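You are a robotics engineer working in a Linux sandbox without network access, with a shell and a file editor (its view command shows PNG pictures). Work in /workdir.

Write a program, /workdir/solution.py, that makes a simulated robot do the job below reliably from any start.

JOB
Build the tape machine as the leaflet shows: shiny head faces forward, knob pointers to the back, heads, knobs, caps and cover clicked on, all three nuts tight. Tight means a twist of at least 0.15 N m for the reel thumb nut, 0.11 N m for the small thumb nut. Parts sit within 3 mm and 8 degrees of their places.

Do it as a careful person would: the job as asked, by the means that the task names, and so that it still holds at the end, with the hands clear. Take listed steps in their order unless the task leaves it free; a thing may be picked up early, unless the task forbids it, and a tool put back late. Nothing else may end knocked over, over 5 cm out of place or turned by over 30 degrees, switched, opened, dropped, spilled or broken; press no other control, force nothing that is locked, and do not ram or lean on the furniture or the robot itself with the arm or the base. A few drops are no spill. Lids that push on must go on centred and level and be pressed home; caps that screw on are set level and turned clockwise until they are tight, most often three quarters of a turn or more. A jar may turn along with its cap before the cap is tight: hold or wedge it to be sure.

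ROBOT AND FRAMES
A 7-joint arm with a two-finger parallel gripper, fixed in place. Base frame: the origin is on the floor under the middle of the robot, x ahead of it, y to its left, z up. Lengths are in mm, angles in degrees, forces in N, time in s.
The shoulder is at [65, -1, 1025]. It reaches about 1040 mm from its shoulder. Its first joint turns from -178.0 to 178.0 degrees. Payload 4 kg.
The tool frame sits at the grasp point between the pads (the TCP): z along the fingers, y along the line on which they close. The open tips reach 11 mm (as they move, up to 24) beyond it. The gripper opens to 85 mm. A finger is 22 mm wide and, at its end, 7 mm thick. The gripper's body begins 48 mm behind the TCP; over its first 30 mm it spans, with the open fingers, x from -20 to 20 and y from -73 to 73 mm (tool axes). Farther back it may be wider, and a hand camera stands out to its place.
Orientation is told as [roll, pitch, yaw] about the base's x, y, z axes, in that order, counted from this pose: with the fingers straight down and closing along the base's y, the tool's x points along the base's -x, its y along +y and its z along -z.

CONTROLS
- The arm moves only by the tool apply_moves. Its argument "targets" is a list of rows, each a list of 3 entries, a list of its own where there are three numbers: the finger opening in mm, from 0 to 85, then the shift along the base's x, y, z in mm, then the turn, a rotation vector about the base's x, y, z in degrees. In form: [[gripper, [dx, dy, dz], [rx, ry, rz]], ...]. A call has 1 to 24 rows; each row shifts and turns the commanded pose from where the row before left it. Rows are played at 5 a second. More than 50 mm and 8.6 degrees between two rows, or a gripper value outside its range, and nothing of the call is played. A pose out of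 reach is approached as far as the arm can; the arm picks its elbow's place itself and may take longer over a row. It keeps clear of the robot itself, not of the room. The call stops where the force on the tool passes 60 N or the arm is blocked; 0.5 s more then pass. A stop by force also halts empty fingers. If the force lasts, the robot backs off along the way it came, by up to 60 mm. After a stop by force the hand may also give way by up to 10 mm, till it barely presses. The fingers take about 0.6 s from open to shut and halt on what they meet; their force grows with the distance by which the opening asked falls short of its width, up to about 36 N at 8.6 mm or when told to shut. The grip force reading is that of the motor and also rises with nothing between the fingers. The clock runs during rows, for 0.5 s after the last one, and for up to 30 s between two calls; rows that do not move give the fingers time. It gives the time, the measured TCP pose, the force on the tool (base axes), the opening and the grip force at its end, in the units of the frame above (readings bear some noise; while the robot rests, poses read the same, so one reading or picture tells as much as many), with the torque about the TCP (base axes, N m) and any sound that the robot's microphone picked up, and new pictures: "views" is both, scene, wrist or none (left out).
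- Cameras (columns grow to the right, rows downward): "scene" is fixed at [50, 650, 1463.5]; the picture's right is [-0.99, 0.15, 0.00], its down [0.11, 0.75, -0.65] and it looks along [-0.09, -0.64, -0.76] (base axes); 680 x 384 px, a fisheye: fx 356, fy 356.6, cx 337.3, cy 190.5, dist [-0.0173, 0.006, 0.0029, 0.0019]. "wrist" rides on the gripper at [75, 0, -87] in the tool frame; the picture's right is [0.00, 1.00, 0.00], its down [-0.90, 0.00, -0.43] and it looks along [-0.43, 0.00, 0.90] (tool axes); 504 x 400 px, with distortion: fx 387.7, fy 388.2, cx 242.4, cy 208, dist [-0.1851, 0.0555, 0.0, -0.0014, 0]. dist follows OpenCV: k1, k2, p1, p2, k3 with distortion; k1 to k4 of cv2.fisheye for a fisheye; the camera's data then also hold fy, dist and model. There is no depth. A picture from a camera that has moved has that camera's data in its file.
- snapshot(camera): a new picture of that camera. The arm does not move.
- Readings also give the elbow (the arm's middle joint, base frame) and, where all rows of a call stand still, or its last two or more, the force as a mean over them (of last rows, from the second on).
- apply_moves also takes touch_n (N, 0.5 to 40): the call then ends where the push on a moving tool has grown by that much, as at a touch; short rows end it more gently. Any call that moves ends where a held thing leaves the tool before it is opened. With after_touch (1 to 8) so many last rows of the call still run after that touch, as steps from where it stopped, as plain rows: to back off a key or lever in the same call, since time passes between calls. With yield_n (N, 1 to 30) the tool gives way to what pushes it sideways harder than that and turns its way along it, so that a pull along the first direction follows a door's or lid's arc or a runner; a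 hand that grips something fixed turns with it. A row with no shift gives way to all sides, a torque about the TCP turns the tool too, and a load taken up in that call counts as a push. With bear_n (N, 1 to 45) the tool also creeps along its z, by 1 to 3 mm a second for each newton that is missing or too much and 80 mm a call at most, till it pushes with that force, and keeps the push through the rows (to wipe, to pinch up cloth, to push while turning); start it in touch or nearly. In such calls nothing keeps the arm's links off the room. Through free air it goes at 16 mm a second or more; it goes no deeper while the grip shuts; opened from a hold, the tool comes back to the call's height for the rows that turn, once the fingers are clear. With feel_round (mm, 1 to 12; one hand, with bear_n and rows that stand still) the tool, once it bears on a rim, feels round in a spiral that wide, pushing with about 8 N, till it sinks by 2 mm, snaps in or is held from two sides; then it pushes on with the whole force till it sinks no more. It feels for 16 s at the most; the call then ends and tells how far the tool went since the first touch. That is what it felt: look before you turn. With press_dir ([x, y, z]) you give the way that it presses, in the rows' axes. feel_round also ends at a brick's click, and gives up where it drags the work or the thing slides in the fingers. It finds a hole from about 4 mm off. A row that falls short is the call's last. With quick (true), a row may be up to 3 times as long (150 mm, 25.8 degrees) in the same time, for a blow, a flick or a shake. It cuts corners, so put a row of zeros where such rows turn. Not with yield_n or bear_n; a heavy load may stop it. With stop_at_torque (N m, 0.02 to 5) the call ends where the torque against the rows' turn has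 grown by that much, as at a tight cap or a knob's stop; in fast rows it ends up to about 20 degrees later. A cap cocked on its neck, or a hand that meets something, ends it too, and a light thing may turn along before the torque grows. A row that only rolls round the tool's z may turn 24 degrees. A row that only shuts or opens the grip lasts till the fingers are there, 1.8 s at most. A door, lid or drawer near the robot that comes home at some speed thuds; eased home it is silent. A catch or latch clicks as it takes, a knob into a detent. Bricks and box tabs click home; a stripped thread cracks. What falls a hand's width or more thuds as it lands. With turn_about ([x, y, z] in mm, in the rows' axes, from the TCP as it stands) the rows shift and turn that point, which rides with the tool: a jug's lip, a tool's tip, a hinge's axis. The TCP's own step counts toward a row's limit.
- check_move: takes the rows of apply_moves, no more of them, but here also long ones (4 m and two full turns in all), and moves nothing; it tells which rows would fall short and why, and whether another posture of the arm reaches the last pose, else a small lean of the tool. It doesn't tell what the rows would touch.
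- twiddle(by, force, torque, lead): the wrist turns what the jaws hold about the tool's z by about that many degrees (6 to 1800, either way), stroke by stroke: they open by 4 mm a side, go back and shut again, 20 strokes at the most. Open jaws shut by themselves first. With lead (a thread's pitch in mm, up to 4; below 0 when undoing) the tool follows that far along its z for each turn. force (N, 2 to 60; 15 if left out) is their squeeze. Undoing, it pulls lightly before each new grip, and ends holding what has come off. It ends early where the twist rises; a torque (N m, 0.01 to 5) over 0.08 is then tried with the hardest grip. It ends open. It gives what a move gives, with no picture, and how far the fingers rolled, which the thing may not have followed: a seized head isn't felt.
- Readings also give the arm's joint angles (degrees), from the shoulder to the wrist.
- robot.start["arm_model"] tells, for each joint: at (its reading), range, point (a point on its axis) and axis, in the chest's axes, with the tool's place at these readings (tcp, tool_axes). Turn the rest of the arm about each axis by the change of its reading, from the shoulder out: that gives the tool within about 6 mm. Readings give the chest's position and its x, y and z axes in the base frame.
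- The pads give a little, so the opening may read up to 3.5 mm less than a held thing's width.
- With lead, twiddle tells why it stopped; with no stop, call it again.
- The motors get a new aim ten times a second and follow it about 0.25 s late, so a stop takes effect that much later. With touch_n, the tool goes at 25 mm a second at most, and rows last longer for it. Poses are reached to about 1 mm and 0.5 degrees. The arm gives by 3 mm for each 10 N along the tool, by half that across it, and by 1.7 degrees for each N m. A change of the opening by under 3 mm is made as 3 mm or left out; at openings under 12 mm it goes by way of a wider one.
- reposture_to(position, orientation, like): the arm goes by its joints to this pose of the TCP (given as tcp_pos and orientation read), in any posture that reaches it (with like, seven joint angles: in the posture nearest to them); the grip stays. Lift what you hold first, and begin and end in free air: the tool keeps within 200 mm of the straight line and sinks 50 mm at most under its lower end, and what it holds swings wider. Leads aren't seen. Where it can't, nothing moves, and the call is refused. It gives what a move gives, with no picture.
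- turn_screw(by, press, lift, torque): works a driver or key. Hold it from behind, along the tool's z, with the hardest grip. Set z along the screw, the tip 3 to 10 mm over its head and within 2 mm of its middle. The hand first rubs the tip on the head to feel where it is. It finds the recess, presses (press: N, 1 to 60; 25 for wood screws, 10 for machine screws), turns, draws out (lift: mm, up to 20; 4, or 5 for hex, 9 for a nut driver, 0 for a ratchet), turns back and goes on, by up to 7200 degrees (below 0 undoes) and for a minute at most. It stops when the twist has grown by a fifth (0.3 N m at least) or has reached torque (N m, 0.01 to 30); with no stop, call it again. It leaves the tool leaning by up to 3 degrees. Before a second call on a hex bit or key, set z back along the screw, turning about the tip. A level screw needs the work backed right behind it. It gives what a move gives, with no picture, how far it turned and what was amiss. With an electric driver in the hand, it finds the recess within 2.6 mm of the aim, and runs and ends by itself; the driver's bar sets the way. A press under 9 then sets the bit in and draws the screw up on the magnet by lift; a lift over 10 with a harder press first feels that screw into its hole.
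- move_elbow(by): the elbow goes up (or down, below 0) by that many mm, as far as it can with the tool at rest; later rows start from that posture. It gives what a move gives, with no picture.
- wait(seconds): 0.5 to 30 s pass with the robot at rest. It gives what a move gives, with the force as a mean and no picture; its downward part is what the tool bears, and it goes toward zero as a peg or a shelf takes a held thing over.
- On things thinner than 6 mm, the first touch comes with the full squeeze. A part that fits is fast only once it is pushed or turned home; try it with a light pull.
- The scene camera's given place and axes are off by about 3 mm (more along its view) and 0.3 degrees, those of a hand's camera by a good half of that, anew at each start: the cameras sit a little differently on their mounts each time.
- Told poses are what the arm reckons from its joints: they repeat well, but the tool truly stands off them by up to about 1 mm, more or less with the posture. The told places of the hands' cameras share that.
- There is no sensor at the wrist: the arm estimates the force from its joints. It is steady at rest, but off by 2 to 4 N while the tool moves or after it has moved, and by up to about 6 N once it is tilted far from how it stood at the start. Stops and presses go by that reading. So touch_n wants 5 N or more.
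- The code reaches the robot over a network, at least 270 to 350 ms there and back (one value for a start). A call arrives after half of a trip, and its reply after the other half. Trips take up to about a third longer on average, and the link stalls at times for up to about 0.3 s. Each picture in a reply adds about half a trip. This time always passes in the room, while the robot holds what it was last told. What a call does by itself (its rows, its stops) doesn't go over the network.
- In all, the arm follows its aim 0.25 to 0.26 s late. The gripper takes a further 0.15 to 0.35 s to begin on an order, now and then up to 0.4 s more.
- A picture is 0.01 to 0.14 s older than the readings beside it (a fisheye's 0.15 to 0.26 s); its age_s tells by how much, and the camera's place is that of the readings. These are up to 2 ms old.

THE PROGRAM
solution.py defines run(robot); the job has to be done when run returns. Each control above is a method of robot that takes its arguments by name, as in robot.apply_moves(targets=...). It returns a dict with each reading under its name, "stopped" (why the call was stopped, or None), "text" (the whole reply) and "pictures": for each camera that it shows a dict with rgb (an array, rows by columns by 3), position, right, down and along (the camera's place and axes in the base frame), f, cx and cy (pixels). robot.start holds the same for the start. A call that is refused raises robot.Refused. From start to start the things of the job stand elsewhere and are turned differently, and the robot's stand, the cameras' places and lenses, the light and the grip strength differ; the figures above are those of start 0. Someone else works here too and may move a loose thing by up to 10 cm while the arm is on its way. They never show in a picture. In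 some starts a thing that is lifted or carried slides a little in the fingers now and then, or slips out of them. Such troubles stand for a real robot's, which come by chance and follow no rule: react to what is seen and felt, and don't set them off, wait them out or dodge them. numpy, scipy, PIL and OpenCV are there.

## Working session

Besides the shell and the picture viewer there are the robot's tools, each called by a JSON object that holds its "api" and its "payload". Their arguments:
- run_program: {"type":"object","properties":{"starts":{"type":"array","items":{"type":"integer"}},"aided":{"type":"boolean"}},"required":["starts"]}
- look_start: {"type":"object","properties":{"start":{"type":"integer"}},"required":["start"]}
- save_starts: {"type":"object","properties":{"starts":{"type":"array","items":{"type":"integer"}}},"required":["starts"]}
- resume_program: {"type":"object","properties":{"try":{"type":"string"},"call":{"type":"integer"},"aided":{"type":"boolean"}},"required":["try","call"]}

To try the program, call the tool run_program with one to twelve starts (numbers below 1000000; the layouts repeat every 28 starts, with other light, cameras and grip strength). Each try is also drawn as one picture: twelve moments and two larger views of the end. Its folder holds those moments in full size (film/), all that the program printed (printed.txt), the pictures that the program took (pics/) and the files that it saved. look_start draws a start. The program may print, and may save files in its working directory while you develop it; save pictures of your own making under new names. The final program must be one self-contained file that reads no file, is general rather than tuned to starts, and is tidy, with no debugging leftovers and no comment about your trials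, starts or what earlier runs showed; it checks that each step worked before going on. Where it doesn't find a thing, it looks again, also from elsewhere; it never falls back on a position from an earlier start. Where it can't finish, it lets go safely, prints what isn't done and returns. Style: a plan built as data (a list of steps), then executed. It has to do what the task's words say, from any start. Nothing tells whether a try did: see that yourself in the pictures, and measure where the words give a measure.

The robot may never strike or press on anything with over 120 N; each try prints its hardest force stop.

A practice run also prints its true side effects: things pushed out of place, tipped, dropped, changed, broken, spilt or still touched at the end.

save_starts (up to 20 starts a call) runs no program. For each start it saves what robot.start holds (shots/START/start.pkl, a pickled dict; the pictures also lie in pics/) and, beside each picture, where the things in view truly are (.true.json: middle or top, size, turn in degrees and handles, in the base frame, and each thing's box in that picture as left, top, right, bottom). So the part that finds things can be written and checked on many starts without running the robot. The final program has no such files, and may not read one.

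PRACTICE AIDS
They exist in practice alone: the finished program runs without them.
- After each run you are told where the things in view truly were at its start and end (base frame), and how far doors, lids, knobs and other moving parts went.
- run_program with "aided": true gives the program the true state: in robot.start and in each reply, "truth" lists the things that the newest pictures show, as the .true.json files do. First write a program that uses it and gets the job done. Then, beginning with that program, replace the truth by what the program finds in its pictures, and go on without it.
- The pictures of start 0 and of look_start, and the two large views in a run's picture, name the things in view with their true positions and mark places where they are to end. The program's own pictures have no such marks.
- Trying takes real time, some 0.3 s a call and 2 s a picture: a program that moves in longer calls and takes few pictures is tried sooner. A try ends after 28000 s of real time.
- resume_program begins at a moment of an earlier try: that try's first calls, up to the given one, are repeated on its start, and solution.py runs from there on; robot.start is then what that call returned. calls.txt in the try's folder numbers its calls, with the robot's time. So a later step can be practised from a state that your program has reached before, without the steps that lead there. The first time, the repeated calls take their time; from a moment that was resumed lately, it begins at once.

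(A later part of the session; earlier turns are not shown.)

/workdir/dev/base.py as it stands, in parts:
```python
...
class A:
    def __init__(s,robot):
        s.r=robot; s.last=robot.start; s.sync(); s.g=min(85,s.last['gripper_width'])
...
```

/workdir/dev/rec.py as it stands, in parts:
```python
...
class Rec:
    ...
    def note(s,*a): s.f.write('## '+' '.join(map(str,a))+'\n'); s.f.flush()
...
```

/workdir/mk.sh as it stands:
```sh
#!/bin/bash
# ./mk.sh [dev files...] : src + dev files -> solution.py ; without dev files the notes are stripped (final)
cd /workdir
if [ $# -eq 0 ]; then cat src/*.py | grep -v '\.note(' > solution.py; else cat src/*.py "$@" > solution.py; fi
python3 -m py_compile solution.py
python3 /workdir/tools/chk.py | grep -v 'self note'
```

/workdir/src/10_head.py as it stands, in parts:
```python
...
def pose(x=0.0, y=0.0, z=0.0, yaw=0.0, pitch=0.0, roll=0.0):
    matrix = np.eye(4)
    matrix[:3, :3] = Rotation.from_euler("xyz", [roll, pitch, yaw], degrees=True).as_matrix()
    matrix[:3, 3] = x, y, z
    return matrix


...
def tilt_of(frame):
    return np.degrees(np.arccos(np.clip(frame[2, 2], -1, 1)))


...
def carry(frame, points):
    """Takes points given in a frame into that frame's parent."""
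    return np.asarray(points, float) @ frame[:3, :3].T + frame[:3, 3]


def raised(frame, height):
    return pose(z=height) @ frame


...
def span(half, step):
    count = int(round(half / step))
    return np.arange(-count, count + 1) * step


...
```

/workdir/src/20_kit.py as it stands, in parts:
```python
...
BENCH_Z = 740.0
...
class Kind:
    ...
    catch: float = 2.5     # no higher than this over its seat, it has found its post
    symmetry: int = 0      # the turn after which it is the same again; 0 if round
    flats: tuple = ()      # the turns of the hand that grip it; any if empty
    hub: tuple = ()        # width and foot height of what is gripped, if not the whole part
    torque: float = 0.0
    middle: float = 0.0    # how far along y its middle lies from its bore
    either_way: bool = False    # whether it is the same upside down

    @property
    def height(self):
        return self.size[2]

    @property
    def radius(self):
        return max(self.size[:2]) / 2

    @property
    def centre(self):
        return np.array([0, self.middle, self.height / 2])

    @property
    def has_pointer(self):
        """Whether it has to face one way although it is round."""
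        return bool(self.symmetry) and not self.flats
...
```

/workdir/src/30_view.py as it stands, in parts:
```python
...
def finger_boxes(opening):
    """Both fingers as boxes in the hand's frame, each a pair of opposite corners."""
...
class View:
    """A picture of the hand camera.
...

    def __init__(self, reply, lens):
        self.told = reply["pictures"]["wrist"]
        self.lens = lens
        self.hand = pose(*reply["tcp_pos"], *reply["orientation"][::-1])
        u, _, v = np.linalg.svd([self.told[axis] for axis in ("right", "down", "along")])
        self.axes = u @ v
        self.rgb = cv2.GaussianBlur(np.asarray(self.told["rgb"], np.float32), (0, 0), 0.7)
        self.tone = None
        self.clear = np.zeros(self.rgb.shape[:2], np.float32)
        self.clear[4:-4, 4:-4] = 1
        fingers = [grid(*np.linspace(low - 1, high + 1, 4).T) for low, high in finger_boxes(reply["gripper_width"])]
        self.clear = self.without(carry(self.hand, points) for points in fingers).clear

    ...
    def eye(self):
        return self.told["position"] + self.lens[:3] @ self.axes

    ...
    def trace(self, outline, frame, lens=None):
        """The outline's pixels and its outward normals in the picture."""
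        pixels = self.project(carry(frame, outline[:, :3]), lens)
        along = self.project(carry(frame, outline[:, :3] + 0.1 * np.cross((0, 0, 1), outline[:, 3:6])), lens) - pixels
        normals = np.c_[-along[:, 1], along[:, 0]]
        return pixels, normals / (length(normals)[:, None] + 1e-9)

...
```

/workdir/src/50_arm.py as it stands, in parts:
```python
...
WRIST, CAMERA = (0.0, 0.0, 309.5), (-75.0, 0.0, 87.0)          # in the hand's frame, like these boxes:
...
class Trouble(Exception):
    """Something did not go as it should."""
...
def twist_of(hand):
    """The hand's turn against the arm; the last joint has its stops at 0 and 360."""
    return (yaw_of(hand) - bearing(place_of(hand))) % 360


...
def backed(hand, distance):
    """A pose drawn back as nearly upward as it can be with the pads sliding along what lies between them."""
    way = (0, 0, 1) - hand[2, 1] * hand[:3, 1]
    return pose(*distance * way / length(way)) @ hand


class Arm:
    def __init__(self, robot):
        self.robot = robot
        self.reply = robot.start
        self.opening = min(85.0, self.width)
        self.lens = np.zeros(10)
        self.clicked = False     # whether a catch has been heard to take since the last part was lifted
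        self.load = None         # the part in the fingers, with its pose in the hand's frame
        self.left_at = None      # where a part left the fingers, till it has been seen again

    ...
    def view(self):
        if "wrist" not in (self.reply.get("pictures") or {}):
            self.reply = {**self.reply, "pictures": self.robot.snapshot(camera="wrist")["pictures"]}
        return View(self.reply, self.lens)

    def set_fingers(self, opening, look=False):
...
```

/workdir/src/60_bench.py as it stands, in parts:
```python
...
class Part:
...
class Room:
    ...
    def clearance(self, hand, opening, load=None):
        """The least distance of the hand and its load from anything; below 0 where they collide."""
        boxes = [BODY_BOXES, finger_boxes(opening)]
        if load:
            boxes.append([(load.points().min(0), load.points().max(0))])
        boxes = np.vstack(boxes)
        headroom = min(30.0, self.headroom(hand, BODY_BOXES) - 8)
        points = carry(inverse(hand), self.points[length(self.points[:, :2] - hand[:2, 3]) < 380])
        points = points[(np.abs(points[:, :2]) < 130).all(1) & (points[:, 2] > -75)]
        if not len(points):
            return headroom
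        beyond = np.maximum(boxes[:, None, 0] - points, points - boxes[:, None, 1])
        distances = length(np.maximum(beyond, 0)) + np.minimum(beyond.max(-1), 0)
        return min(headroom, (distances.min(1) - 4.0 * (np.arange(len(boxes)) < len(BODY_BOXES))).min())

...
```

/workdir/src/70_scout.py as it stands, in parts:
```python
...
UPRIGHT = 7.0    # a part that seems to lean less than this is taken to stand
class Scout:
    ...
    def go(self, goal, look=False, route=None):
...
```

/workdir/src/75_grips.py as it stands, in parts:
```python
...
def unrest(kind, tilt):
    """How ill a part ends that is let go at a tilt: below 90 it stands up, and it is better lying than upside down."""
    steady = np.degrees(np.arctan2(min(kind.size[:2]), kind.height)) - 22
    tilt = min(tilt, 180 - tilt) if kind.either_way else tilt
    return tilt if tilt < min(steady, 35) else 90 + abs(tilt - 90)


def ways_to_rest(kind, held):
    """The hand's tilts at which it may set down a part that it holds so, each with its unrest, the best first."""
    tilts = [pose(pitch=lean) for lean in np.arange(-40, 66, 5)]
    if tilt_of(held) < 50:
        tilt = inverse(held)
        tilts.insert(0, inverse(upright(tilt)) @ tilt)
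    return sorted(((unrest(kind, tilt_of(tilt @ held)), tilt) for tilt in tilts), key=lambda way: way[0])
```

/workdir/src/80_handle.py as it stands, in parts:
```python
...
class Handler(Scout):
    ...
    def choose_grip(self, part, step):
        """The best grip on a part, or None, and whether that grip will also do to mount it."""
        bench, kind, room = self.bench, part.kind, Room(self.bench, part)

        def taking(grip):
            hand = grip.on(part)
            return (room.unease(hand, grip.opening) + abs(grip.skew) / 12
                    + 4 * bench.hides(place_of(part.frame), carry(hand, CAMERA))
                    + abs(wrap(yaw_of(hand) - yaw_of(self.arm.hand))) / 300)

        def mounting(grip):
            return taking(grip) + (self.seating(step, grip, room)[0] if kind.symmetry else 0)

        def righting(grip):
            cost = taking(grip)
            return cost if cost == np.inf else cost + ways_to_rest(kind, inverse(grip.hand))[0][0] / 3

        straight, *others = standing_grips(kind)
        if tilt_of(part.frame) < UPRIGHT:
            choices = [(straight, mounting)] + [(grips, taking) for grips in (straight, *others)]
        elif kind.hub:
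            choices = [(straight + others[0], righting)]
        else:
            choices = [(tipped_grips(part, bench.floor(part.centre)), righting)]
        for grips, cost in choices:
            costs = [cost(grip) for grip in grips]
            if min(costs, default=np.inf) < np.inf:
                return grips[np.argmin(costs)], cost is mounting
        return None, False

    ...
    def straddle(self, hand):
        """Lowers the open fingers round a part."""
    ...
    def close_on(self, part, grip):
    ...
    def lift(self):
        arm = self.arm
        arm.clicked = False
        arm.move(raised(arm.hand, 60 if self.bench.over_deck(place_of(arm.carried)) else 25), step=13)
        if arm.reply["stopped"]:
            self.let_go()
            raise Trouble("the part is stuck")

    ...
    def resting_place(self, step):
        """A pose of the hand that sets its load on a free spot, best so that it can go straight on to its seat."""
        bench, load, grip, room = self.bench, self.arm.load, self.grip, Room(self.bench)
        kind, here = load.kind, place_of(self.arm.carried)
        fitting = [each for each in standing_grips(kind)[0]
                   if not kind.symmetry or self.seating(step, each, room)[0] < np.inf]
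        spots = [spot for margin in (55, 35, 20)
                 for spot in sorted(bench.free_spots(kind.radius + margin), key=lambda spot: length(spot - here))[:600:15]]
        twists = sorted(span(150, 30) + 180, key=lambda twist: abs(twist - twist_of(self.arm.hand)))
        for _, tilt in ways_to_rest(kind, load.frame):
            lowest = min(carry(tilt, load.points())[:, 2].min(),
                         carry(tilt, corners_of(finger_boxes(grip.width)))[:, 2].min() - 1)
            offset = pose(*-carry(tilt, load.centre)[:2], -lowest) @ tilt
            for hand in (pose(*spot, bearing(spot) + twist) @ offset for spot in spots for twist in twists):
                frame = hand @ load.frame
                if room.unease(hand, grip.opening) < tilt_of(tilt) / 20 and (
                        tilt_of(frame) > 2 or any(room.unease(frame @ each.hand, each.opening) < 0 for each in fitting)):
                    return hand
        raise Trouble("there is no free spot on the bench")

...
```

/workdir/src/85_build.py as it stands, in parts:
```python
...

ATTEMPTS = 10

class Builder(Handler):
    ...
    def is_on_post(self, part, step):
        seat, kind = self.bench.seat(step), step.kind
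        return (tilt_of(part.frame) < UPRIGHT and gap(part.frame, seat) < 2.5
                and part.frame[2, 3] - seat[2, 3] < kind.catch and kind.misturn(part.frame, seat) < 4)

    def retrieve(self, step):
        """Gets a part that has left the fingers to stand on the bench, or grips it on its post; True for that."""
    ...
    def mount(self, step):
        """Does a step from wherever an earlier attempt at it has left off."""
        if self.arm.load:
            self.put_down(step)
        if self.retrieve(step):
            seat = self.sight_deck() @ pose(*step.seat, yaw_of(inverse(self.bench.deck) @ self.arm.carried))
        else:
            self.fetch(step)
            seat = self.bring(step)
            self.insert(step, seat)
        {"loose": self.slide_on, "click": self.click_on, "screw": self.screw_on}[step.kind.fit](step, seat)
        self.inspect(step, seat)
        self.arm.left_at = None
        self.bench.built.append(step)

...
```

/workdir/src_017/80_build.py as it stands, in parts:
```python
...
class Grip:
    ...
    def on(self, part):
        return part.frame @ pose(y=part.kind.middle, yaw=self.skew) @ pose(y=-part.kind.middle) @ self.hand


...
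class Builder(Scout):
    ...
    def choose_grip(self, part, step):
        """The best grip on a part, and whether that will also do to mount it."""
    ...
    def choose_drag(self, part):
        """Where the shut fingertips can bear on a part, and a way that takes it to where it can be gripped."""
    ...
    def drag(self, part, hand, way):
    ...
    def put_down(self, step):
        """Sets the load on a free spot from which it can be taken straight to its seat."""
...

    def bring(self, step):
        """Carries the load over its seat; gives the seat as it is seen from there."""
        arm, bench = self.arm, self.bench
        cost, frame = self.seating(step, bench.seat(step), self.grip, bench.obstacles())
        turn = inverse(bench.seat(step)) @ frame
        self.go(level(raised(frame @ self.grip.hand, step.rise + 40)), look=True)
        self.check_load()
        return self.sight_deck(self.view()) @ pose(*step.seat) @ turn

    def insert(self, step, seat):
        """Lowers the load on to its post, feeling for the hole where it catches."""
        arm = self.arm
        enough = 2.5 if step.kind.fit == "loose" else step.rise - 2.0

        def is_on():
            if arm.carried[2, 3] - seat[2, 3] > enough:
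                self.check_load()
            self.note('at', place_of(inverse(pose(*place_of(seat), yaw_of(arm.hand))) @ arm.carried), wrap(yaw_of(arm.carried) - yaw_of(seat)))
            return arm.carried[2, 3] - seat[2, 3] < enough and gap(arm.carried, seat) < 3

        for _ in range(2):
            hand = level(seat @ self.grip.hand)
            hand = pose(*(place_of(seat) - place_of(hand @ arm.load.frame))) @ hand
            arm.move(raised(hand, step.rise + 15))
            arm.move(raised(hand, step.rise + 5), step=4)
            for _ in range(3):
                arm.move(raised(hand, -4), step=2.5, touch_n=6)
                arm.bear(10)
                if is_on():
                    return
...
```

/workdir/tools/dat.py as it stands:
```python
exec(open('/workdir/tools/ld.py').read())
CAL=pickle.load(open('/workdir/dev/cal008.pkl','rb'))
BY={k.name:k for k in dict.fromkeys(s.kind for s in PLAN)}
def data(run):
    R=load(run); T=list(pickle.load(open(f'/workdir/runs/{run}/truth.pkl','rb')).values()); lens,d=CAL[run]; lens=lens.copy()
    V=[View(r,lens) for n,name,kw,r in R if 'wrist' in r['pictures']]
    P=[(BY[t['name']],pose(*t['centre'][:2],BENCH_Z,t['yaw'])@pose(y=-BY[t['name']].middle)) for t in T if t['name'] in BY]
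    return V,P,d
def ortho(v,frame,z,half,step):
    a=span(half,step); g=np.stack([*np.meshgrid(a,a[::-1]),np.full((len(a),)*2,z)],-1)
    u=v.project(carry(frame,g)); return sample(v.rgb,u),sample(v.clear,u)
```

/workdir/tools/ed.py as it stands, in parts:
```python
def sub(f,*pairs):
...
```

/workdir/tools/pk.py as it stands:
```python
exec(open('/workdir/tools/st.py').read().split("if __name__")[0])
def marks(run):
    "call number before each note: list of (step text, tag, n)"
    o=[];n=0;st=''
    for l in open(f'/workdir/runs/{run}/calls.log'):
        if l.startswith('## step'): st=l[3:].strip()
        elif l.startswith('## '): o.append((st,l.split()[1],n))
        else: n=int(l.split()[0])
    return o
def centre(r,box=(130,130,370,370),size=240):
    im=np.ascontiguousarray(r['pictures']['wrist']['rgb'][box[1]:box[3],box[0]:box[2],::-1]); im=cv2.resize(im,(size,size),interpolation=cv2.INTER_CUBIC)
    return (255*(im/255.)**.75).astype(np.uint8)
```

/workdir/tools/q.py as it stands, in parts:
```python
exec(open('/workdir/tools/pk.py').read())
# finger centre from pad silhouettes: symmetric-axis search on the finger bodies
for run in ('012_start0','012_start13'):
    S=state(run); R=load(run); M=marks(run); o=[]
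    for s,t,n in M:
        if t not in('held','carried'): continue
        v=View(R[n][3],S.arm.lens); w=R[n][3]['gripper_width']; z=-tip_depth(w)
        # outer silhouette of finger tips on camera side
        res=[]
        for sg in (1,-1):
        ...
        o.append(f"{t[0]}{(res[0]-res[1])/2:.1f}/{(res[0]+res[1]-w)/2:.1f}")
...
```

```bash
cd /workdir; cat tools/gg.py; cat tools/ld.py; cat tools/nt.sh; cat tools/ed.py; ls runs/019_start2813 runs/019_start504022; ls runs | wc -l; du -sh runs; df -h . | tail -1
```

```text
exec(open('/workdir/tools/pk.py').read())
def pairs(run):
    R=load(run); st=pickle.load(open(f'/workdir/runs/{run}/state.pkl','rb')); n=0; o=[]; base=None
    for l in open(f'/workdir/runs/{run}/calls.log'):
        if l.startswith('## step'): kind=[s.kind for s in PLAN if str(s)==l[3:].strip()][0]
        elif l.startswith('## closed'): base=n
        elif l.startswith('## gauge') and n!=base and base: o.append((kind,base,n,l[9:].strip())); base=None
        elif l[0]!='#': n=int(l.split()[0])
    return R,st,o
if __name__=='__main__':
    R,st,o=pairs(sys.argv[1]); ims=[]
    for k,a,b,l in o:
        v=np.array(l[1:l.index(']')].split(),float)
        if length(v)>float(sys.argv[2]):
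            for n in(a,b):
                im=centre(R[n][3],(150,190,330,370),300); cv2.putText(im,f'{n} {k.name[:9]} {v[:2]}',(2,12),0,.45,(0,255,255),1)
                for y in range(0,300,30): cv2.line(im,(0,y),(8,y),(0,255,255))
                ims.append(im)
            A,B=ims[-2:]; ims.append(np.dstack([cv2.cvtColor(x,6) for x in(A,B,A)]))
    cv2.imwrite('/workdir/v/a.png',mont(ims,6))
import pickle,glob,sys,os
os.environ.setdefault('OMP_NUM_THREADS','1')
exec(''.join(open(f).read() for f in sorted(glob.glob('/workdir/src/*.py'))))
sys.path.insert(0,'/workdir/tools'); from mont import mont
np.set_printoptions(suppress=True,precision=2,linewidth=200)
def load(run,pics=True):
    f=open(f'/workdir/runs/{run}/replies.pkl','rb'); o=[]
    while True:
        try: n,name,kw,r=pickle.load(f)
        except Exception: return o
        if pics:
            for p in r['pictures'].values(): p['rgb']=cv2.imdecode(p['rgb'],1)
        if 'tcp_pos' not in r: r={**o[-1][3],'pictures':r['pictures'],'truth':r.get('truth')}
        o.append((n,name,kw,r))
def crop(v,outline,frame,size=230,half=None,draw=True):
    u=v.project(carry(frame,outline[:,:3])); c=(u.max(0)+u.min(0))/2; h=half or (u.max(0)-u.min(0)).max()*.8
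    s=size/2/h; M=np.array([[s,0,size/2-s*c[0]],[0,s,size/2-s*c[1]]])
    im=cv2.warpAffine(np.ascontiguousarray(v.told['rgb'][...,::-1]),M,(size,size),flags=cv2.INTER_CUBIC)
    im=(255*(im/255.)**.7).astype(np.uint8)
    if draw:
        for p in (u-c)*s+size/2: cv2.circle(im,tuple((p*16).astype(int).tolist()),12,(0,255,0),-1,cv2.LINE_AA,4)
    return im
#!/bin/bash
# notes of a run, one line per step
grep '^##' /workdir/runs/$1/calls.log | sed 's/## //' | tr '\n' ';' | sed 's/step /\n/g; s/  */ /g; s/\[ /[/g; s/ \]/]/g' | grep -E "${2:-.}" | sed "s/ 0\.\]/]/g; s/ -0\.\]/]/g" | cut -c1-${3:-420}; echo
def sub(f,*pairs):
    import glob
    p=glob.glob(f'/workdir/src/{f}*.py')[0]; s=open(p).read()
    for a,b in zip(pairs[::2],pairs[1::2]):
        if isinstance(a,tuple):
            i=s.index(a[0]); j=s.index(a[1],i+1) if a[1] else len(s); s=s[:i]+b+s[j:]
        else:
            assert s.count(a)==1,(s.count(a),a); s=s.replace(a,b)
    open(p,'w').write(s)
runs/019_start2813:
calls.log
calls.txt
film.png
printed.txt
replies.pkl
solution.py
state.pkl

runs/019_start504022:
calls.log
calls.txt
film.png
printed.txt
solution.py
state.pkl
60
455M	runs
/dev/vda        252G  1.9G   80G   3% /
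```

```bash
cd /workdir; cat > /tmp/mt.py <<'E'
import pickle,numpy as np,sys
sys.path.insert(0,'/workdir')
from scipy.spatial.transform import Rotation as R
np.set_printoptions(suppress=True,precision=2,linewidth=200)
def load(run):
    f=open(f'/workdir/runs/{run}/replies.pkl','rb')
    while True:
        try: yield pickle.load(f)
        except Exception: return
M=[]
for n,name,kw,r in load('019_start2813'):
    p=r['pictures'].get('wrist')
    if p is None: continue
    Rm=R.from_euler('xyz',r['orientation'],degrees=True).as_matrix()
    m=Rm.T@(np.array(p['position'])-np.array(r['tcp_pos']))
    M.append((n,*m,*r['tcp_pos'],r['gripper_width'],r['orientation'][2]))
M=np.array(M)
print(M[:,1:4].mean(0),M[:,1:4].std(0))
print(M[20:60])
E
python3 /tmp/mt.py
```

```text
Traceback (most recent call last):
  File "/tmp/mt.py", line 14, in <module>
    Rm=R.from_euler('xyz',r['orientation'],degrees=True).as_matrix()
                          ~^^^^^^^^^^^^^^^
KeyError: 'orientation'
```

```bash
cd /workdir; sed -i "s/if p is None: continue/if p is None or 'orientation' not in r: continue/" /tmp/mt.py; python3 /tmp/mt.py; tools/nt.sh 019_start2813 . 600
```

```text
[-75.59   0.39  87.73] [0.55 0.55 0.19]
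[[  27.    -74.97    0.69   87.6   499.7   180.3   821.     18.9  -127.3 ]
 [  33.    -75.69   -0.9    87.57  500.1   179.4   825.     26.9    52.4 ]
 [  36.    -75.87   -0.65   87.83  497.6   174.4   765.9    26.9    51.5 ]
 [  37.    -75.9    -0.77   87.53  497.7   174.4   766.     18.9    52.  ]
 [  39.    -75.43    1.02   87.68  492.7  -115.3   871.8    18.9   172.8 ]
 [  42.    -75.95    0.75   87.73  530.2  -330.2   821.5    18.9   144.9 ]
 [  47.    -75.89    0.69   87.93  529.9  -330.1   824.8    26.9   145.3 ]
 [  50.    -76.02    0.24   87.73  528.4  -332.2   766.1    26.9   144.3 ]
 [  52.    -76.09    0.49   87.9   529.4  -331.1   766.4    18.9   144.8 ]
 [  54.    -75.63    0.91   87.77  493.2  -113.    872.3    18.9   173.  ]
 [  70.    -75.66    0.66   87.73  493.5  -111.5   876.4    26.9   172.5 ]
 [  71.    -74.25    0.34   87.74  423.8  -443.8   825.     26.9   -79.1 ]
 [  74.    -74.43   -0.     87.96  424.7  -444.8   765.8    26.9   -79.6 ]
 [  75.    -74.53    0.01   87.96  424.8  -444.9   765.9    18.9   -79.6 ]
 [  77.    -75.55    0.87   87.8   525.8  -117.3   872.     18.9   173.9 ]
 [  93.    -75.62    0.83   87.57  527.2  -115.6   876.4    26.9   172.9 ]
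 [  94.    -75.98    0.68   87.53  276.9    83.6   827.1    26.9   162.4 ]
 [  97.    -75.68    0.68   87.9   277.9    82.2   767.1    26.9   162.7 ]
 [  98.    -75.62    0.81   87.9   278.1    82.2   767.2    18.9   162.7 ]
 [ 100.    -75.37    1.09   87.75  342.8   200.2   821.7    18.9  -174.4 ]
 [ 106.    -74.85   -0.54   87.67  340.5   200.    825.2    26.9     5.5 ]
 [ 109.    -75.13   -0.83   87.74  340.7   198.8   766.4    26.9     5.5 ]
 [ 110.    -75.03   -0.84   87.74  340.7   198.8   766.5    18.9     5.5 ]
 [ 113.    -75.44    0.64   87.67  561.   -122.5   872.8    18.9   172.7 ]
 [ 116.    -75.71    0.87   87.86  530.1  -330.6   821.5    18.9   144.8 ]
 [ 121.    -76.08    0.37   87.67  529.9  -330.4   825.7    26.9   145.3 ]
 [ 124.    -75.71    0.23   87.77  533.   -334.4   765.8    26.9   145.  ]
 [ 125.    -75.86    0.23   87.74  533.   -334.4   765.8    18.9   145.  ]
 [ 127.    -75.43    0.86   88.06  560.8  -121.3   872.3    18.9   173.1 ]
 [ 142.    -75.66    0.69   87.77  561.3  -120.    875.7    26.9   173.  ]
 [ 143.    -75.85    0.83   87.63  339.7   117.1   827.     30.    156.4 ]
 [ 146.    -75.74    0.91   87.83  341.    116.8   766.3    30.    156.4 ]
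 [ 148.    -75.72    0.88   87.67  339.9   117.1   765.6    21.6   156.9 ]
 [ 150.    -76.47   -0.34   87.7   406.6  -137.8   875.4    21.6    93.8 ]
 [ 164.    -75.99   -0.2    87.73  405.8  -138.7   879.4    30.     93.5 ]
 [ 165.    -76.25    0.31   87.7   531.7  -252.5   825.9    30.    130.6 ]
 [ 168.    -75.91    0.33   87.7   532.4  -251.8   765.6    30.    137.  ]
 [ 171.    -76.14    0.56   87.84  532.4  -251.2   765.7    22.1   138.2 ]
 [ 173.    -76.1    -0.16   87.9   454.2  -144.5   876.2    22.1    84.  ]
 [ 191.    -76.05   -0.43   87.7   453.8  -145.6   878.2    30.     82.5 ]]
2, erase head;hover erase head [493.49 184.03 740.] True 0.42 False 0.0;low erase head [-0.15 0.] 0.59;closed 18.9 19;put down [500.17 180.22 766.32] 209.98 0.0 0.0;hover erase head [499.41 172.85 740.] True 0.3 True 0.0;low erase head [0.18 0.55] 0.58;closed 18.9 19;gauge [0.19 -0.63] 0.12 0.63;gauge [-0.05 1.78 0.01] 0.04 0.76;TROUBLE the erase head has shifted in the fingers;put down [529.69 -330.56 766.] 180.06 0.0 0.0;hover erase head [530.53 -329.45 740.] True 0.37 True 0.0;low erase head [0.11 -0.01] 0.7;closed 18.9 19;gauge [0.03 0.46] 0.02 0.72;gauge [0.36 0.49] 0.22 0.76;deck [0.17 -
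2, record head;hover record head [422.18 -444.9 740.] True 0.42 True 0.0;low record head [-0.15 0.2] 0.62;closed 18.9 19;gauge [0.15 0.16] 0.16 0.62;gauge [-1.17 0.9] 0.13 0.65;deck [0.25 0.07] 118 0.68;at [0.01 0.22 6.41] 0.1;at [-0.05 0.28 5.95] 3.76;in grip True [0.09 -0.11 0.6];touch 0.37;press 0.47 True;result [-0.41 0.11] 1.15 0.72;
2, playback head;hover playback head [274.66 80.65 740.] True 0.34 False 6.0;low playback head [-0.24 0.18] 0.53;closed 18.9 19;put down [343.28 200.32 767.18] 150.27 6.0 0.0;hover playback head [340.81 196.86 740.] True 0.41 True 0.0;low playback head [-0. -0.15] 0.6;closed 18.9 19;gauge [0.11 -0.77] 0.44 0.63;gauge [-0.66 1.54] 0.44 0.66;TROUBLE the playback head has shifted in the fingers;put down [529.6 -330.66 766.5] 180.08 0.0 0.0;hover playback head [533.9 -331.99 740.] True 0.45 True 0.0;low playback head [-0.14 0.1] 0.67;closed 18.9 19;gauge [-0.07 0.31] 0.11 0.64;gauge [0.32 0.62] 0.
3, speed knob;hover speed knob [340.1 116.96 740.] True 0.32 True 0.0;low speed knob [0.01 -0.25] 0.57;closed 21.6 22;gauge [0.03 0.86] 0.24 0.49;gauge [-0.72 -1.21] 0.19 0.59;deck [-0.19 -0.18] 67 0.7;at [0.16 -0.3 9.27] 0.36;at [0.41 0.2 -0.21] 0.72;in grip True [-0.27 0.37 -0.21];touch 0.07;press -0.03 True;result [-0.26 1.2] 2.51 0.58;
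3, level knob;hover level knob [531.98 -251.28 740.] True 0.21 True 0.0;low level knob [-0.05 0.16] 0.51;closed 22.1 22;gauge [-0.29 0.47] 0.62 0.49;gauge [-0.1 -0.8] 1.06 0.61;deck [-0.28 -0.19] 104 0.73;at [0.46 -0.21 1.38] 0.0;gauge [0.42 -0.11] 0.62 0.51;in grip False [0.3 0.89 1.09];touch 1.27;press -0.13 True;result [-0.19 0.83] 1.67 0.57;
4, left guide roller;hover guide roller [572.44 -481.93 740.] True 0.41 True 0.0;low guide roller [-0.13 0.1] 0.5;closed 23.1 23.0;gauge [0.04 -0.49] 0.0 0.46;gauge [-0.1 0.55] 0.0 0.55;deck [0.02 -0.01] 84 0.6;at [-1.85 -0.73 26.18] 0.22;at [0.02 -0.54 0.19] 1.22;result [0.87 -0.26] 0.0 0.48;
4, right guide roller;hover guide roller [424.89 164.07 740.] True 0.51 True 0.0;low guide roller [-0.16 0.03] 0.54;closed 23.1 23.0;gauge [0.04 0.61] 0.0 0.5;gauge [0.48 -0.04] 0.0 0.74;deck [0.13 0.03] 91 0.55;at [-0.16 0.53 0.07] 0.1;result [0.25 -0.78] 0.0 0.52;
4, rubber pinch roller;hover rubber pinch roller [382.13 -395.45 740.] True 0.41 True 0.0;low rubber pinch roller [-0.04 0.28] 0.75;closed 27.9 28;gauge [0.14 0.56] 0.0 0.76;gauge [-0.39 -0.7] 0.0 0.69;deck [0. -0.31] 135 0.65;at [0.27 -0.7 -0.12] 0.42;result [0.15 0.96] 0.0 0.45;
5, small thumb nut;hover small thumb nut [277.04 -392.14 740.] True 0.51 True 0.0;low small thumb nut [0.01 0.01] 0.73;closed 22.1 22.2;gauge [-0.03 -0.2] 0.0 0.69;gauge [0.41 0.46] 0.0 0.53;deck [-0.13 -0.23] 94 0.74;at [0.3 -0.11 6.58] 0.0;touch 0.47;press 0.37 False;result [0.48 0.59] 0.0 0.62;
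5, left roller cap;hover roller cap [317.13 63.38 740.] True 0.23 True 0.0;low roller cap [0.06 -0.04] 0.48;closed 18.1 18;gauge [0.07 0.51] 0.0 0.45;gauge [0.35 0.46] 0.0 0.55;deck [0.11 0.21] 61 0.64;at [-0.22 0.1 0.48] 0.1;in grip True [-0.24 -0.07 -0.72];touch -0.63;press -0.63 True;result [-0.12 -0.35] 0.0 0.54;
5, right roller cap;hover roller cap [426.05 -381.63 740.] True 0.33 True 0.0;low roller cap [-0.03 0.08] 0.55;closed 17.2 18;gauge [0.21 0.98 0.01] 0.0 0.47;gauge [-0.84 -0.23] 0.0 0.55;deck [0.1 0.21] 64 0.63;at [-0.7 0.39 0.79] 0.22;in grip True [0.14 -0.25 -0.29];touch -0.73;press -0.73 True;result [-0.01 -0.4] 0.0 0.46;
6, head cover;hover head cover [407.34 316.77 740.] True 0.68 True 0.0;low head cover [0.65 -0.15] 0.74;closed 27.9 28;gauge [-0.33 0.64] 0.5 0.75;TROUBLE the part slipped out of the fingers;guesses [([407.0, 300.0, 747.0], np.float64(1.69))];examined [407.55 299.75 745.89] 0.98 1.63;hover head cover [407.3 299.88 740.] True 0.68 True 0.0;low head cover [0.67 0.01] 0.76;closed 27.9 28;gauge [0.23 0.69] 0.24 0.75;gauge [-0.88 0.13] 0.14 0.6;deck [0.2 -0.26] 82 0.69;at [-0.6 0.06 0.88] 0.0;in grip True [0.77 0.29 -0.31];touch 0.87;press 0.87 True;result [-0.05 0.29] 0.01 0.7;
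7, left reel platter;hover reel platter [485.24 437.33 740.] True 0.47 True 0.0;low reel platter [0.22 -0.31] 0.72;closed 56.1 56;gauge [0.15 0.87] 0.0 0.71;gauge [-0.26 -0.37] 0.0 0.73;deck [0.21 -0.05] 52 0.63;at [0.12 0.01 -0.22] 0.22;result [-0.42 -0.14] 0.0 0.71;
7, right reel platter;hover reel platter [604.13 -269.8 740.] True 0.54 True 0.0;low reel platter [-0.05 -0.22] 0.7;closed 55.6 56;gauge [-0.01 0.65] 0.0 0.68;gauge [0.4 -0.49] 0.0 0.71;deck [-0.02 -0.23] 79 0.63;at [-0.51 -0.18 -0.23] 0.45;result [0.53 -0.38] 0.0 0.7;
8, full reel;hover full reel [623.07 300.45 740.] True 0.39 True 0.0;low full reel [0.41 -0.13] 0.6;closed 30.0 30;gauge [0.23 0.57] 0.0 0.56;gauge [-0.94 -0.04] 0.0 0.58;deck [0.21 -0.15] 34 0.73;at [-0.92 -0.2 0.28] 0.14;result [0.45 0.] 0.0 0.65;
8, empty reel;hover empty reel [412.03 -293.8 740.] True 0.46 True 0.0;low empty reel [0.9 -0.34] 0.67;closed 30.0 30;gauge [-0.12 0.48] 0.0 0.67;gauge [0.02 -0.22] 0.0 0.61;deck [-0.05 -0.35] 80 0.54;at [-0.75 -0.61 -0.32] 0.4;result [0.47 0.26] 0.0 0.72;
9, left reel thumb nut;hover reel thumb nut [292.81 -313.68 740.] True 0.53 True 0.0;low reel thumb nut [-0.17 0.13] 0.74;closed 26.9 26.4;gauge [0.16 0.48] 0.0 0.71;gauge [-0.24 0.05] 0.0 0.6;deck [0.02 -0.12] 48 0.68;at [-0.57 -0.35 5.87] 0.22;touch -0.43;press -0.33 False;result [0.03 0.18] 0.0 0.54;
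9, right reel thumb nut;hover reel thumb nut [410.11 415.25 740.] True 0.38 True 0.0;low reel thumb nut [-0.12 0.] 0.62;closed 26.9 26.4;gauge [0.15 -0.01] 0.0 0.6;gauge [-1.61 0.92 -0.01] 0.0 0.75;TROUBLE the reel thumb nut has shifted in the fingers;put down [609.93 109.97 767.2] 180.0 0.0 0.0;hover reel thumb nut [611.49 109.26 740.] True 0.53 True 0.0;low reel thumb nut [-0.16 -0.29] 0.8;closed 26.9 26.4;gauge [0.26 0.64] 0.0 0.79;gauge [-1.34 -0.32 -0.01] 0.0 0.73;deck [0.08 -0.11] 86 0.66;at [0.01 -0.68 6.07] 0.1;touch -0.13;press -0.13 False;result [0.16 0.05] 0.0 0.59;
```

```bash
cd /workdir; cat >> /tmp/mt.py <<'E'
A=[];b=[]
for n,name,kw,r in load('019_start2813'):
    p=r['pictures'].get('wrist')
    if p is None or 'orientation' not in r: continue
    Rm=R.from_euler('xyz',r['orientation'],degrees=True).as_matrix()
    A.append(np.c_[Rm,np.eye(3)]); b.append(np.array(p['position'])-np.array(r['tcp_pos']))
A=np.vstack(A); b=np.concatenate(b); x=np.linalg.lstsq(A,b,rcond=None)[0]; print(x,(A@x-b).reshape(-1,3).std(0))
E
python3 /tmp/mt.py | tail -1; for r in 018_start2819 018_start2820 018_start2821; do ls runs/$r/replies.pkl && sed "s/019_start2813/$r/" /tmp/mt.py > /tmp/mt2.py && python3 /tmp/mt2.py | tail -1; done; ls runs/*/replies.pkl
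```

```text
[-75.23   0.01  87.4    0.27  -0.86   0.34] [0.15 0.16 0.17]
runs/018_start2819/replies.pkl
[-75.13   0.01  87.46   0.29   0.64   0.19] [0.16 0.16 0.14]
runs/018_start2820/replies.pkl
[-75.08  -0.02  87.32  -0.91  -0.15   0.48] [0.16 0.17 0.15]
runs/018_start2821/replies.pkl
[-75.05   0.    87.41   0.87  -0.21   0.35] [0.17 0.16 0.16]
runs/006_start11/replies.pkl
runs/007_start11/replies.pkl
runs/008_start0/replies.pkl
runs/008_start1/replies.pkl
runs/008_start2/replies.pkl
runs/008_start3/replies.pkl
runs/008_start4/replies.pkl
runs/008_start5/replies.pkl
runs/008_start6/replies.pkl
runs/008_start7/replies.pkl
runs/008_start8/replies.pkl
runs/008_start9/replies.pkl
runs/009_start0/replies.pkl
runs/010_start0/replies.pkl
runs/010_start13/replies.pkl
runs/011_start0/replies.pkl
runs/011_start13/replies.pkl
runs/012_start0/replies.pkl
runs/012_start13/replies.pkl
runs/013_start13/replies.pkl
runs/014_start13/replies.pkl
runs/015_start13/replies.pkl
runs/016_start2801/replies.pkl
runs/016_start2802/replies.pkl
runs/016_start2803/replies.pkl
runs/016_start2804/replies.pkl
runs/016_start2805/replies.pkl
runs/016_start2806/replies.pkl
runs/016_start2807/replies.pkl
runs/016_start2808/replies.pkl
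runs/016_start2809/replies.pkl
runs/016_start2810/replies.pkl
runs/016_start2811/replies.pkl
runs/016_start2812/replies.pkl
runs/017_start2801/replies.pkl
runs/017_start2802/replies.pkl
runs/017_start2803/replies.pkl
runs/017_start2804/replies.pkl
runs/017_start2805/replies.pkl
runs/017_start2806/replies.pkl
runs/017_start2807/replies.pkl
runs/017_start2808/replies.pkl
runs/017_start2809/replies.pkl
runs/017_start2810/replies.pkl
runs/017_start2811/replies.pkl
runs/017_start2812/replies.pkl
runs/018_start2814/replies.pkl
runs/018_start2815/replies.pkl
runs/018_start2816/replies.pkl
runs/018_start2817/replies.pkl
runs/018_start2818/replies.pkl
runs/018_start2819/replies.pkl
runs/018_start2820/replies.pkl
runs/018_start2821/replies.pkl
runs/019_start2813/replies.pkl
```

```bash
cd /workdir; for r in 017_start2801 017_start2802 017_start2803 017_start2804 017_start2805 017_start2806 017_start2807 017_start2808; do sed "s/019_start2813/$r/" /tmp/mt.py > /tmp/mt2.py && python3 /tmp/mt2.py | tail -1; done
```

```text
[-75.07  -0.03  87.23   0.79   0.66   0.67] [0.15 0.18 0.16]
[-75.07   0.01  87.3   -0.39   0.58   0.39] [0.17 0.16 0.15]
[-75.07   0.    87.35  -0.75  -0.64   0.5 ] [0.16 0.17 0.15]
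[-75.03   0.03  87.35   0.69  -0.19   0.33] [0.16 0.16 0.16]
[-75.05  -0.01  87.36  -0.64   0.56   0.42] [0.16 0.15 0.16]
[-75.05  -0.02  87.34  -0.71  -0.71   0.5 ] [0.16 0.17 0.17]
[-75.08  -0.    87.42   0.05   0.75   0.29] [0.17 0.17 0.15]
[-75.08  -0.02  87.33  -0.28  -1.03   0.57] [0.16 0.15 0.17]
```

```bash
cd /workdir; python3 - <<'E'
exec(open('/workdir/tools/ed.py').read())
sub('50','''        self.lens = np.zeros(10)
''','''        self.lens = np.zeros(10)
        self.offsets = []        # how far the hand stood off its told place in each picture, going by the camera's
''',
'''    @property
    def hand(self):
        return pose(*self.reply["tcp_pos"], *self.reply["orientation"][::-1])
''','''    @property
    def told(self):
        return pose(*self.reply["tcp_pos"], *self.reply["orientation"][::-1])

    @property
    def hand(self):
        return pose(*np.mean(self.offsets or [(0, 0)], 0)) @ self.told
''',
'''        return View(self.reply, self.lens)
''','''        picture = self.reply["pictures"]["wrist"]
        self.offsets.append((picture["position"] - carry(self.told, CAMERA))[:2])
        return View(picture, self.lens, self.hand, self.width)
''')
sub('30','''    def __init__(self, reply, lens):
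        self.told = reply["pictures"]["wrist"]
        self.lens = lens
        self.hand = pose(*reply["tcp_pos"], *reply["orientation"][::-1])
''','''    def __init__(self, picture, lens, hand, opening):
        self.told, self.lens, self.hand = picture, lens, hand
''',
'''finger_boxes(reply["gripper_width"])]''','''finger_boxes(opening)]''',
'''carry(self.hand, points) for points in fingers''','''carry(hand, points) for points in fingers''')
E
grep -n "View(" tools/*.py dev/*.py | cut -c1-200
```

```text
tools/dat.py:6:    V=[View(r,lens) for n,name,kw,r in R if 'wrist' in r['pictures']]
tools/ih.py:26:    r=e[k]; return View({**r,'pictures':{'wrist':{**r['pictures']['wrist'],'rgb':cv2.imdecode(r['pictures']['wrist']['rgb'],1)}}},e['lens'])
tools/o1.py:5:def dec(r,e): return View({**r,'pictures':{'wrist':{**r['pictures']['wrist'],'rgb':cv2.imdecode(r['pictures']['wrist']['rgb'],1)}}},e['lens']).balance(e['tone'])
tools/prep.py:6:    lens=np.zeros(10); V=[View(r,lens) for n,name,kw,r in R if 'wrist' in r['pictures']]
tools/q.py:7:        v=View(R[n][3],S.arm.lens); w=R[n][3]['gripper_width']; z=-tip_depth(w)
tools/sd.py:3:def vws(e): return [View({**r,'pictures':{'wrist':{**r['pictures']['wrist'],'rgb':cv2.imdecode(r['pictures']['wrist']['rgb'],1)}}},e['lens']).balance(e['tone']) for r in e['V']]
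tools/t1.py:6:V=[View(r,lens) for tag,r in log if tag in('chassis','survey')]
tools/t1.py:14:W=[View(r,lens) for tag,r in log if tag.startswith('part')]
tools/t2.py:3:S=[View(r,lens) for tag,r in log if tag!='grip']
```

```bash
cd /workdir; tools/nt.sh 019_start504022 'erase|head;|record|playback' 3800 | head -3; grep -c . runs/019_start504022/calls.log
```

```text
2, erase head;hover erase head [66.4 587.71 740.] True 0.33 True 0.0;low erase head [0.03 -0.21] 0.48;closed 18.7 19;gauge [-0.13 0.23] 0.66 0.56;gauge [0.25 -0.62] 0.37 0.62;deck [0.43 -0.2] 83 0.64;TROUBLE DROPPED;guesses [([318.0, 339.0, 809.0], (1.19)), ([543.0, 523.0, 753.0], (0.9)), ([139.0, 532.0, 754.0], (0.4))];examined [317.67 340.04 807.55] 90.13 1.32 TRUE [0.3 2. -0.6] 90;rescue True 170.61 10.4 False;closed 18.5 18;put down [487.77 109.43 769.38] 180.0 10.0 90.13;guesses [([492.0, 105.0, 752.0], (0.78)), ([618.0, 152.0, 751.0], (0.55)), ([423.0, 262.0, 814.0], (0.46))];examined [490.92 108.34 749.47] 90.08 1.13 TRUE [1.1 1.7 -0.5] 90;rescue True 179.95 4.34 False;closed 18.0 18;put down [495.37 108.84 767.64] 180.0 0.0 90.08;guesses [([501.0, 110.0, 751.0], (0.82)), ([734.0, 140.0, 754.0], (0.81)), ([620.0, 147.0, 753.0], (0.48))];examined [492.72 92.91 755.4] 129.33 -0.62 TRUE [18.3 -53.9 -6.4] 90;examined [742.73 154.66 752.72] 64.27 0.15 TRUE [-231.7 -115.7 -3.7] 90;examined [620.6 149.35 751.19] 79.19 0.44 TRUE [-109.6 -110.4 -2.2] 90;guesses [([609.0, 169.0, 753.0], (0.74)), ([547.0, 527.0, 751.0], (0.67)), ([575.0, 541.0, 751.0], (0.59))];examined [613.39 159.73 751.97] 64.54 0.45 TRUE [-102.4 -120.7 -3.] 90;examined [552.92 521.57 750.81] 78.07 0.44 TRUE [-41.9 -482.6 -1.8] 90;examined [577.44 539.78 751.18] 77.06 0.41 TRUE [-66.4 -500.8 -2.2] 90;guesses [([510.0, 38.0, 750.0], (1.25)), ([608.0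, 129.0, 751.0], (0.63)), ([395.0, 284.0, 811.0], (0.52))];examined [510.47 37.48 749.29] 89.57 1.02 TRUE [0.5 1.5 -0.3] 90;rescue True 42.96 20.06 False;closed 18.7 19;put down [649.38 -55.85 761.19] 241.6 65.0 4.57;TROUBLE the part slipped out of the fingers;guesses [([454.0, 107.0, 750.0], (1.5)), ([621.0, 142.0, 750.0], (0.49)), ([587.0, 147.0, 753.0], (0.39))];examined [453.8 106.08 750.19] 1.0 1.46 TRUE [1.2 1.9 -0.2] 0;hover erase head [451.71 107.48 740.] True 0.36 True 0.0;low erase head [0.14 -0.23] 0.63;closed 18.7 19;gauge [-0.02 0.83] 0.25 0.59;gauge [-1.12 -0.18] 0.12 0.72;deck [0.41 -0.03] 120 0.72;at [-0.17 -0.06 6.01] 0.3;in grip True [-0.18 0.11 -0.17];touch -0.31;press -0.31 True;result [0.27 -0.05] 0.3 0.61;
2, record head;hover record head [402.4 163.77 740.] True 0.37 False 18.0;low record head [0.19 0.04] 0.56;closed 18.7 19;put down [482.21 108.01 768.16] 180.0 18.0 0.0;hover record head [490.59 107.63 740.] True 0.49 True 0.0;low record head [-0.1 0.09] 0.69;closed 18.7 19;gauge [-0.03 0.54] 0.25 0.64;gauge [-0.24 -0.87] 0.1 0.62;deck [0.45 -0.17] 110 0.69;at [-1.01 0.28 6.49] 0.36;at [-0.93 0.42 6.23] 1.3;in grip False [-0.88 0.41 3.77];touch 3.79;press -0.41 True;result [-0.64 0.06] 0.39 0.73;
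2, playback head;hover playback head [468.32 560.46 740.] True 0.48 True 0.0;low playback head [0.05 0.32] 0.59;closed 18.7 19;gauge [-0.03 0.62] 0.38 0.57;gauge [0.89 -1.17 0.01] 0.31 0.65;deck [0.21 0.14] 121 0.72;at [-0.02 0.02 6.42] 0.2;at [-0.2 0.2 4.47] 3.11;in grip True [-0.29 0.38 0.59];touch 0.29;press 0.19 True;result [-0.17 0.02] 1.12 0.74;
2073
```

```bash
cd /workdir; python3 - <<'E'
exec(open('/workdir/tools/ed.py').read())
sub('85','ATTEMPTS = 10','ATTEMPTS = 14',
('''        arm, bench = self.arm, self.bench
        for _ in range(5):''','''    def bring('''),'''        arm, bench = self.arm, self.bench
        part = self.trace(step.kind)
        if tilt_of(part.frame) < UPRIGHT and part.frame[2, 3] < BENCH_Z + 2.5:
            bench.loose.append(Part(step.kind, raised(part.frame, BENCH_Z - part.frame[2, 3]), close=True))
            arm.left_at = None
            return False
        grip, _ = self.choose_grip(part, step)
        hand, way = (grip.on(part), None) if grip else self.choose_drag(part)
        self.note('rescue', bool(grip), twist_of(hand), tilt_of(hand), self.is_on_post(part, step))
        arm.opening = grip.opening if grip else 40.0
        self.go(backed(hand, 60))
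        if grip:
            self.straddle(hand)
            self.close_on(part, grip)
            if self.is_on_post(part, step) and not self.regripped:
                self.regripped = True
                return True
            self.lift()
            self.put_down(step)
        else:
            self.drag(part, hand, way)
            arm.left_at = part.centre
        if arm.left_at is not None:
            raise Trouble(f"the {step.kind.name} does not stand on the bench")
        return False

''',
'''        if self.retrieve(step):''','''        if self.arm.left_at is not None and self.retrieve(step):''')
sub('80','''        if tilt_of(part.frame) < UPRIGHT:
            grips = sum(''','''        if tilt_of(part.frame) < UPRIGHT or kind.hub:
            grips = sum(''',
'''        twists = sorted(span(150, 30) + 180, key=lambda twist: abs(twist - twist_of(self.arm.hand)))
        for _, tilt in ways_to_rest(kind, load.frame):
''','''        for ill, tilt in ways_to_rest(kind, load.frame):
            # A part that stays lying is laid crosswise, so that it can be gripped from either end.
            twists = sorted(span(150, 30) + 180, key=lambda twist: abs(twist - twist_of(self.arm.hand)) / 360
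                            + (ill >= 90) * abs((pose(yaw=twist) @ tilt @ load.frame)[0, 2]))
''')
sub('75','''    steady = np.degrees(np.arctan2(min(kind.size[:2]), kind.height)) - 22
''','''    tipping = np.degrees(np.arctan2(min(kind.size[:2]), kind.height))
''','''    return tilt if tilt < min(steady, 35) else 90 + abs(tilt - 90)''','''    return tilt if tilt < tipping - (22 if tipping < 65 else 3) else 90 + abs(tilt - 90)''')
E
cat >> tools/ld.py <<'E'
def RV(r,lens): return View(r['pictures']['wrist'],lens,pose(*r['tcp_pos'],*r['orientation'][::-1]),r['gripper_width'])
E
sed -i 's/\bView(/RV(/g' tools/dat.py tools/ih.py tools/o1.py tools/sd.py tools/q.py
./mk.sh dev/rec.py dev/e10.py
```

```text
(no output)
```

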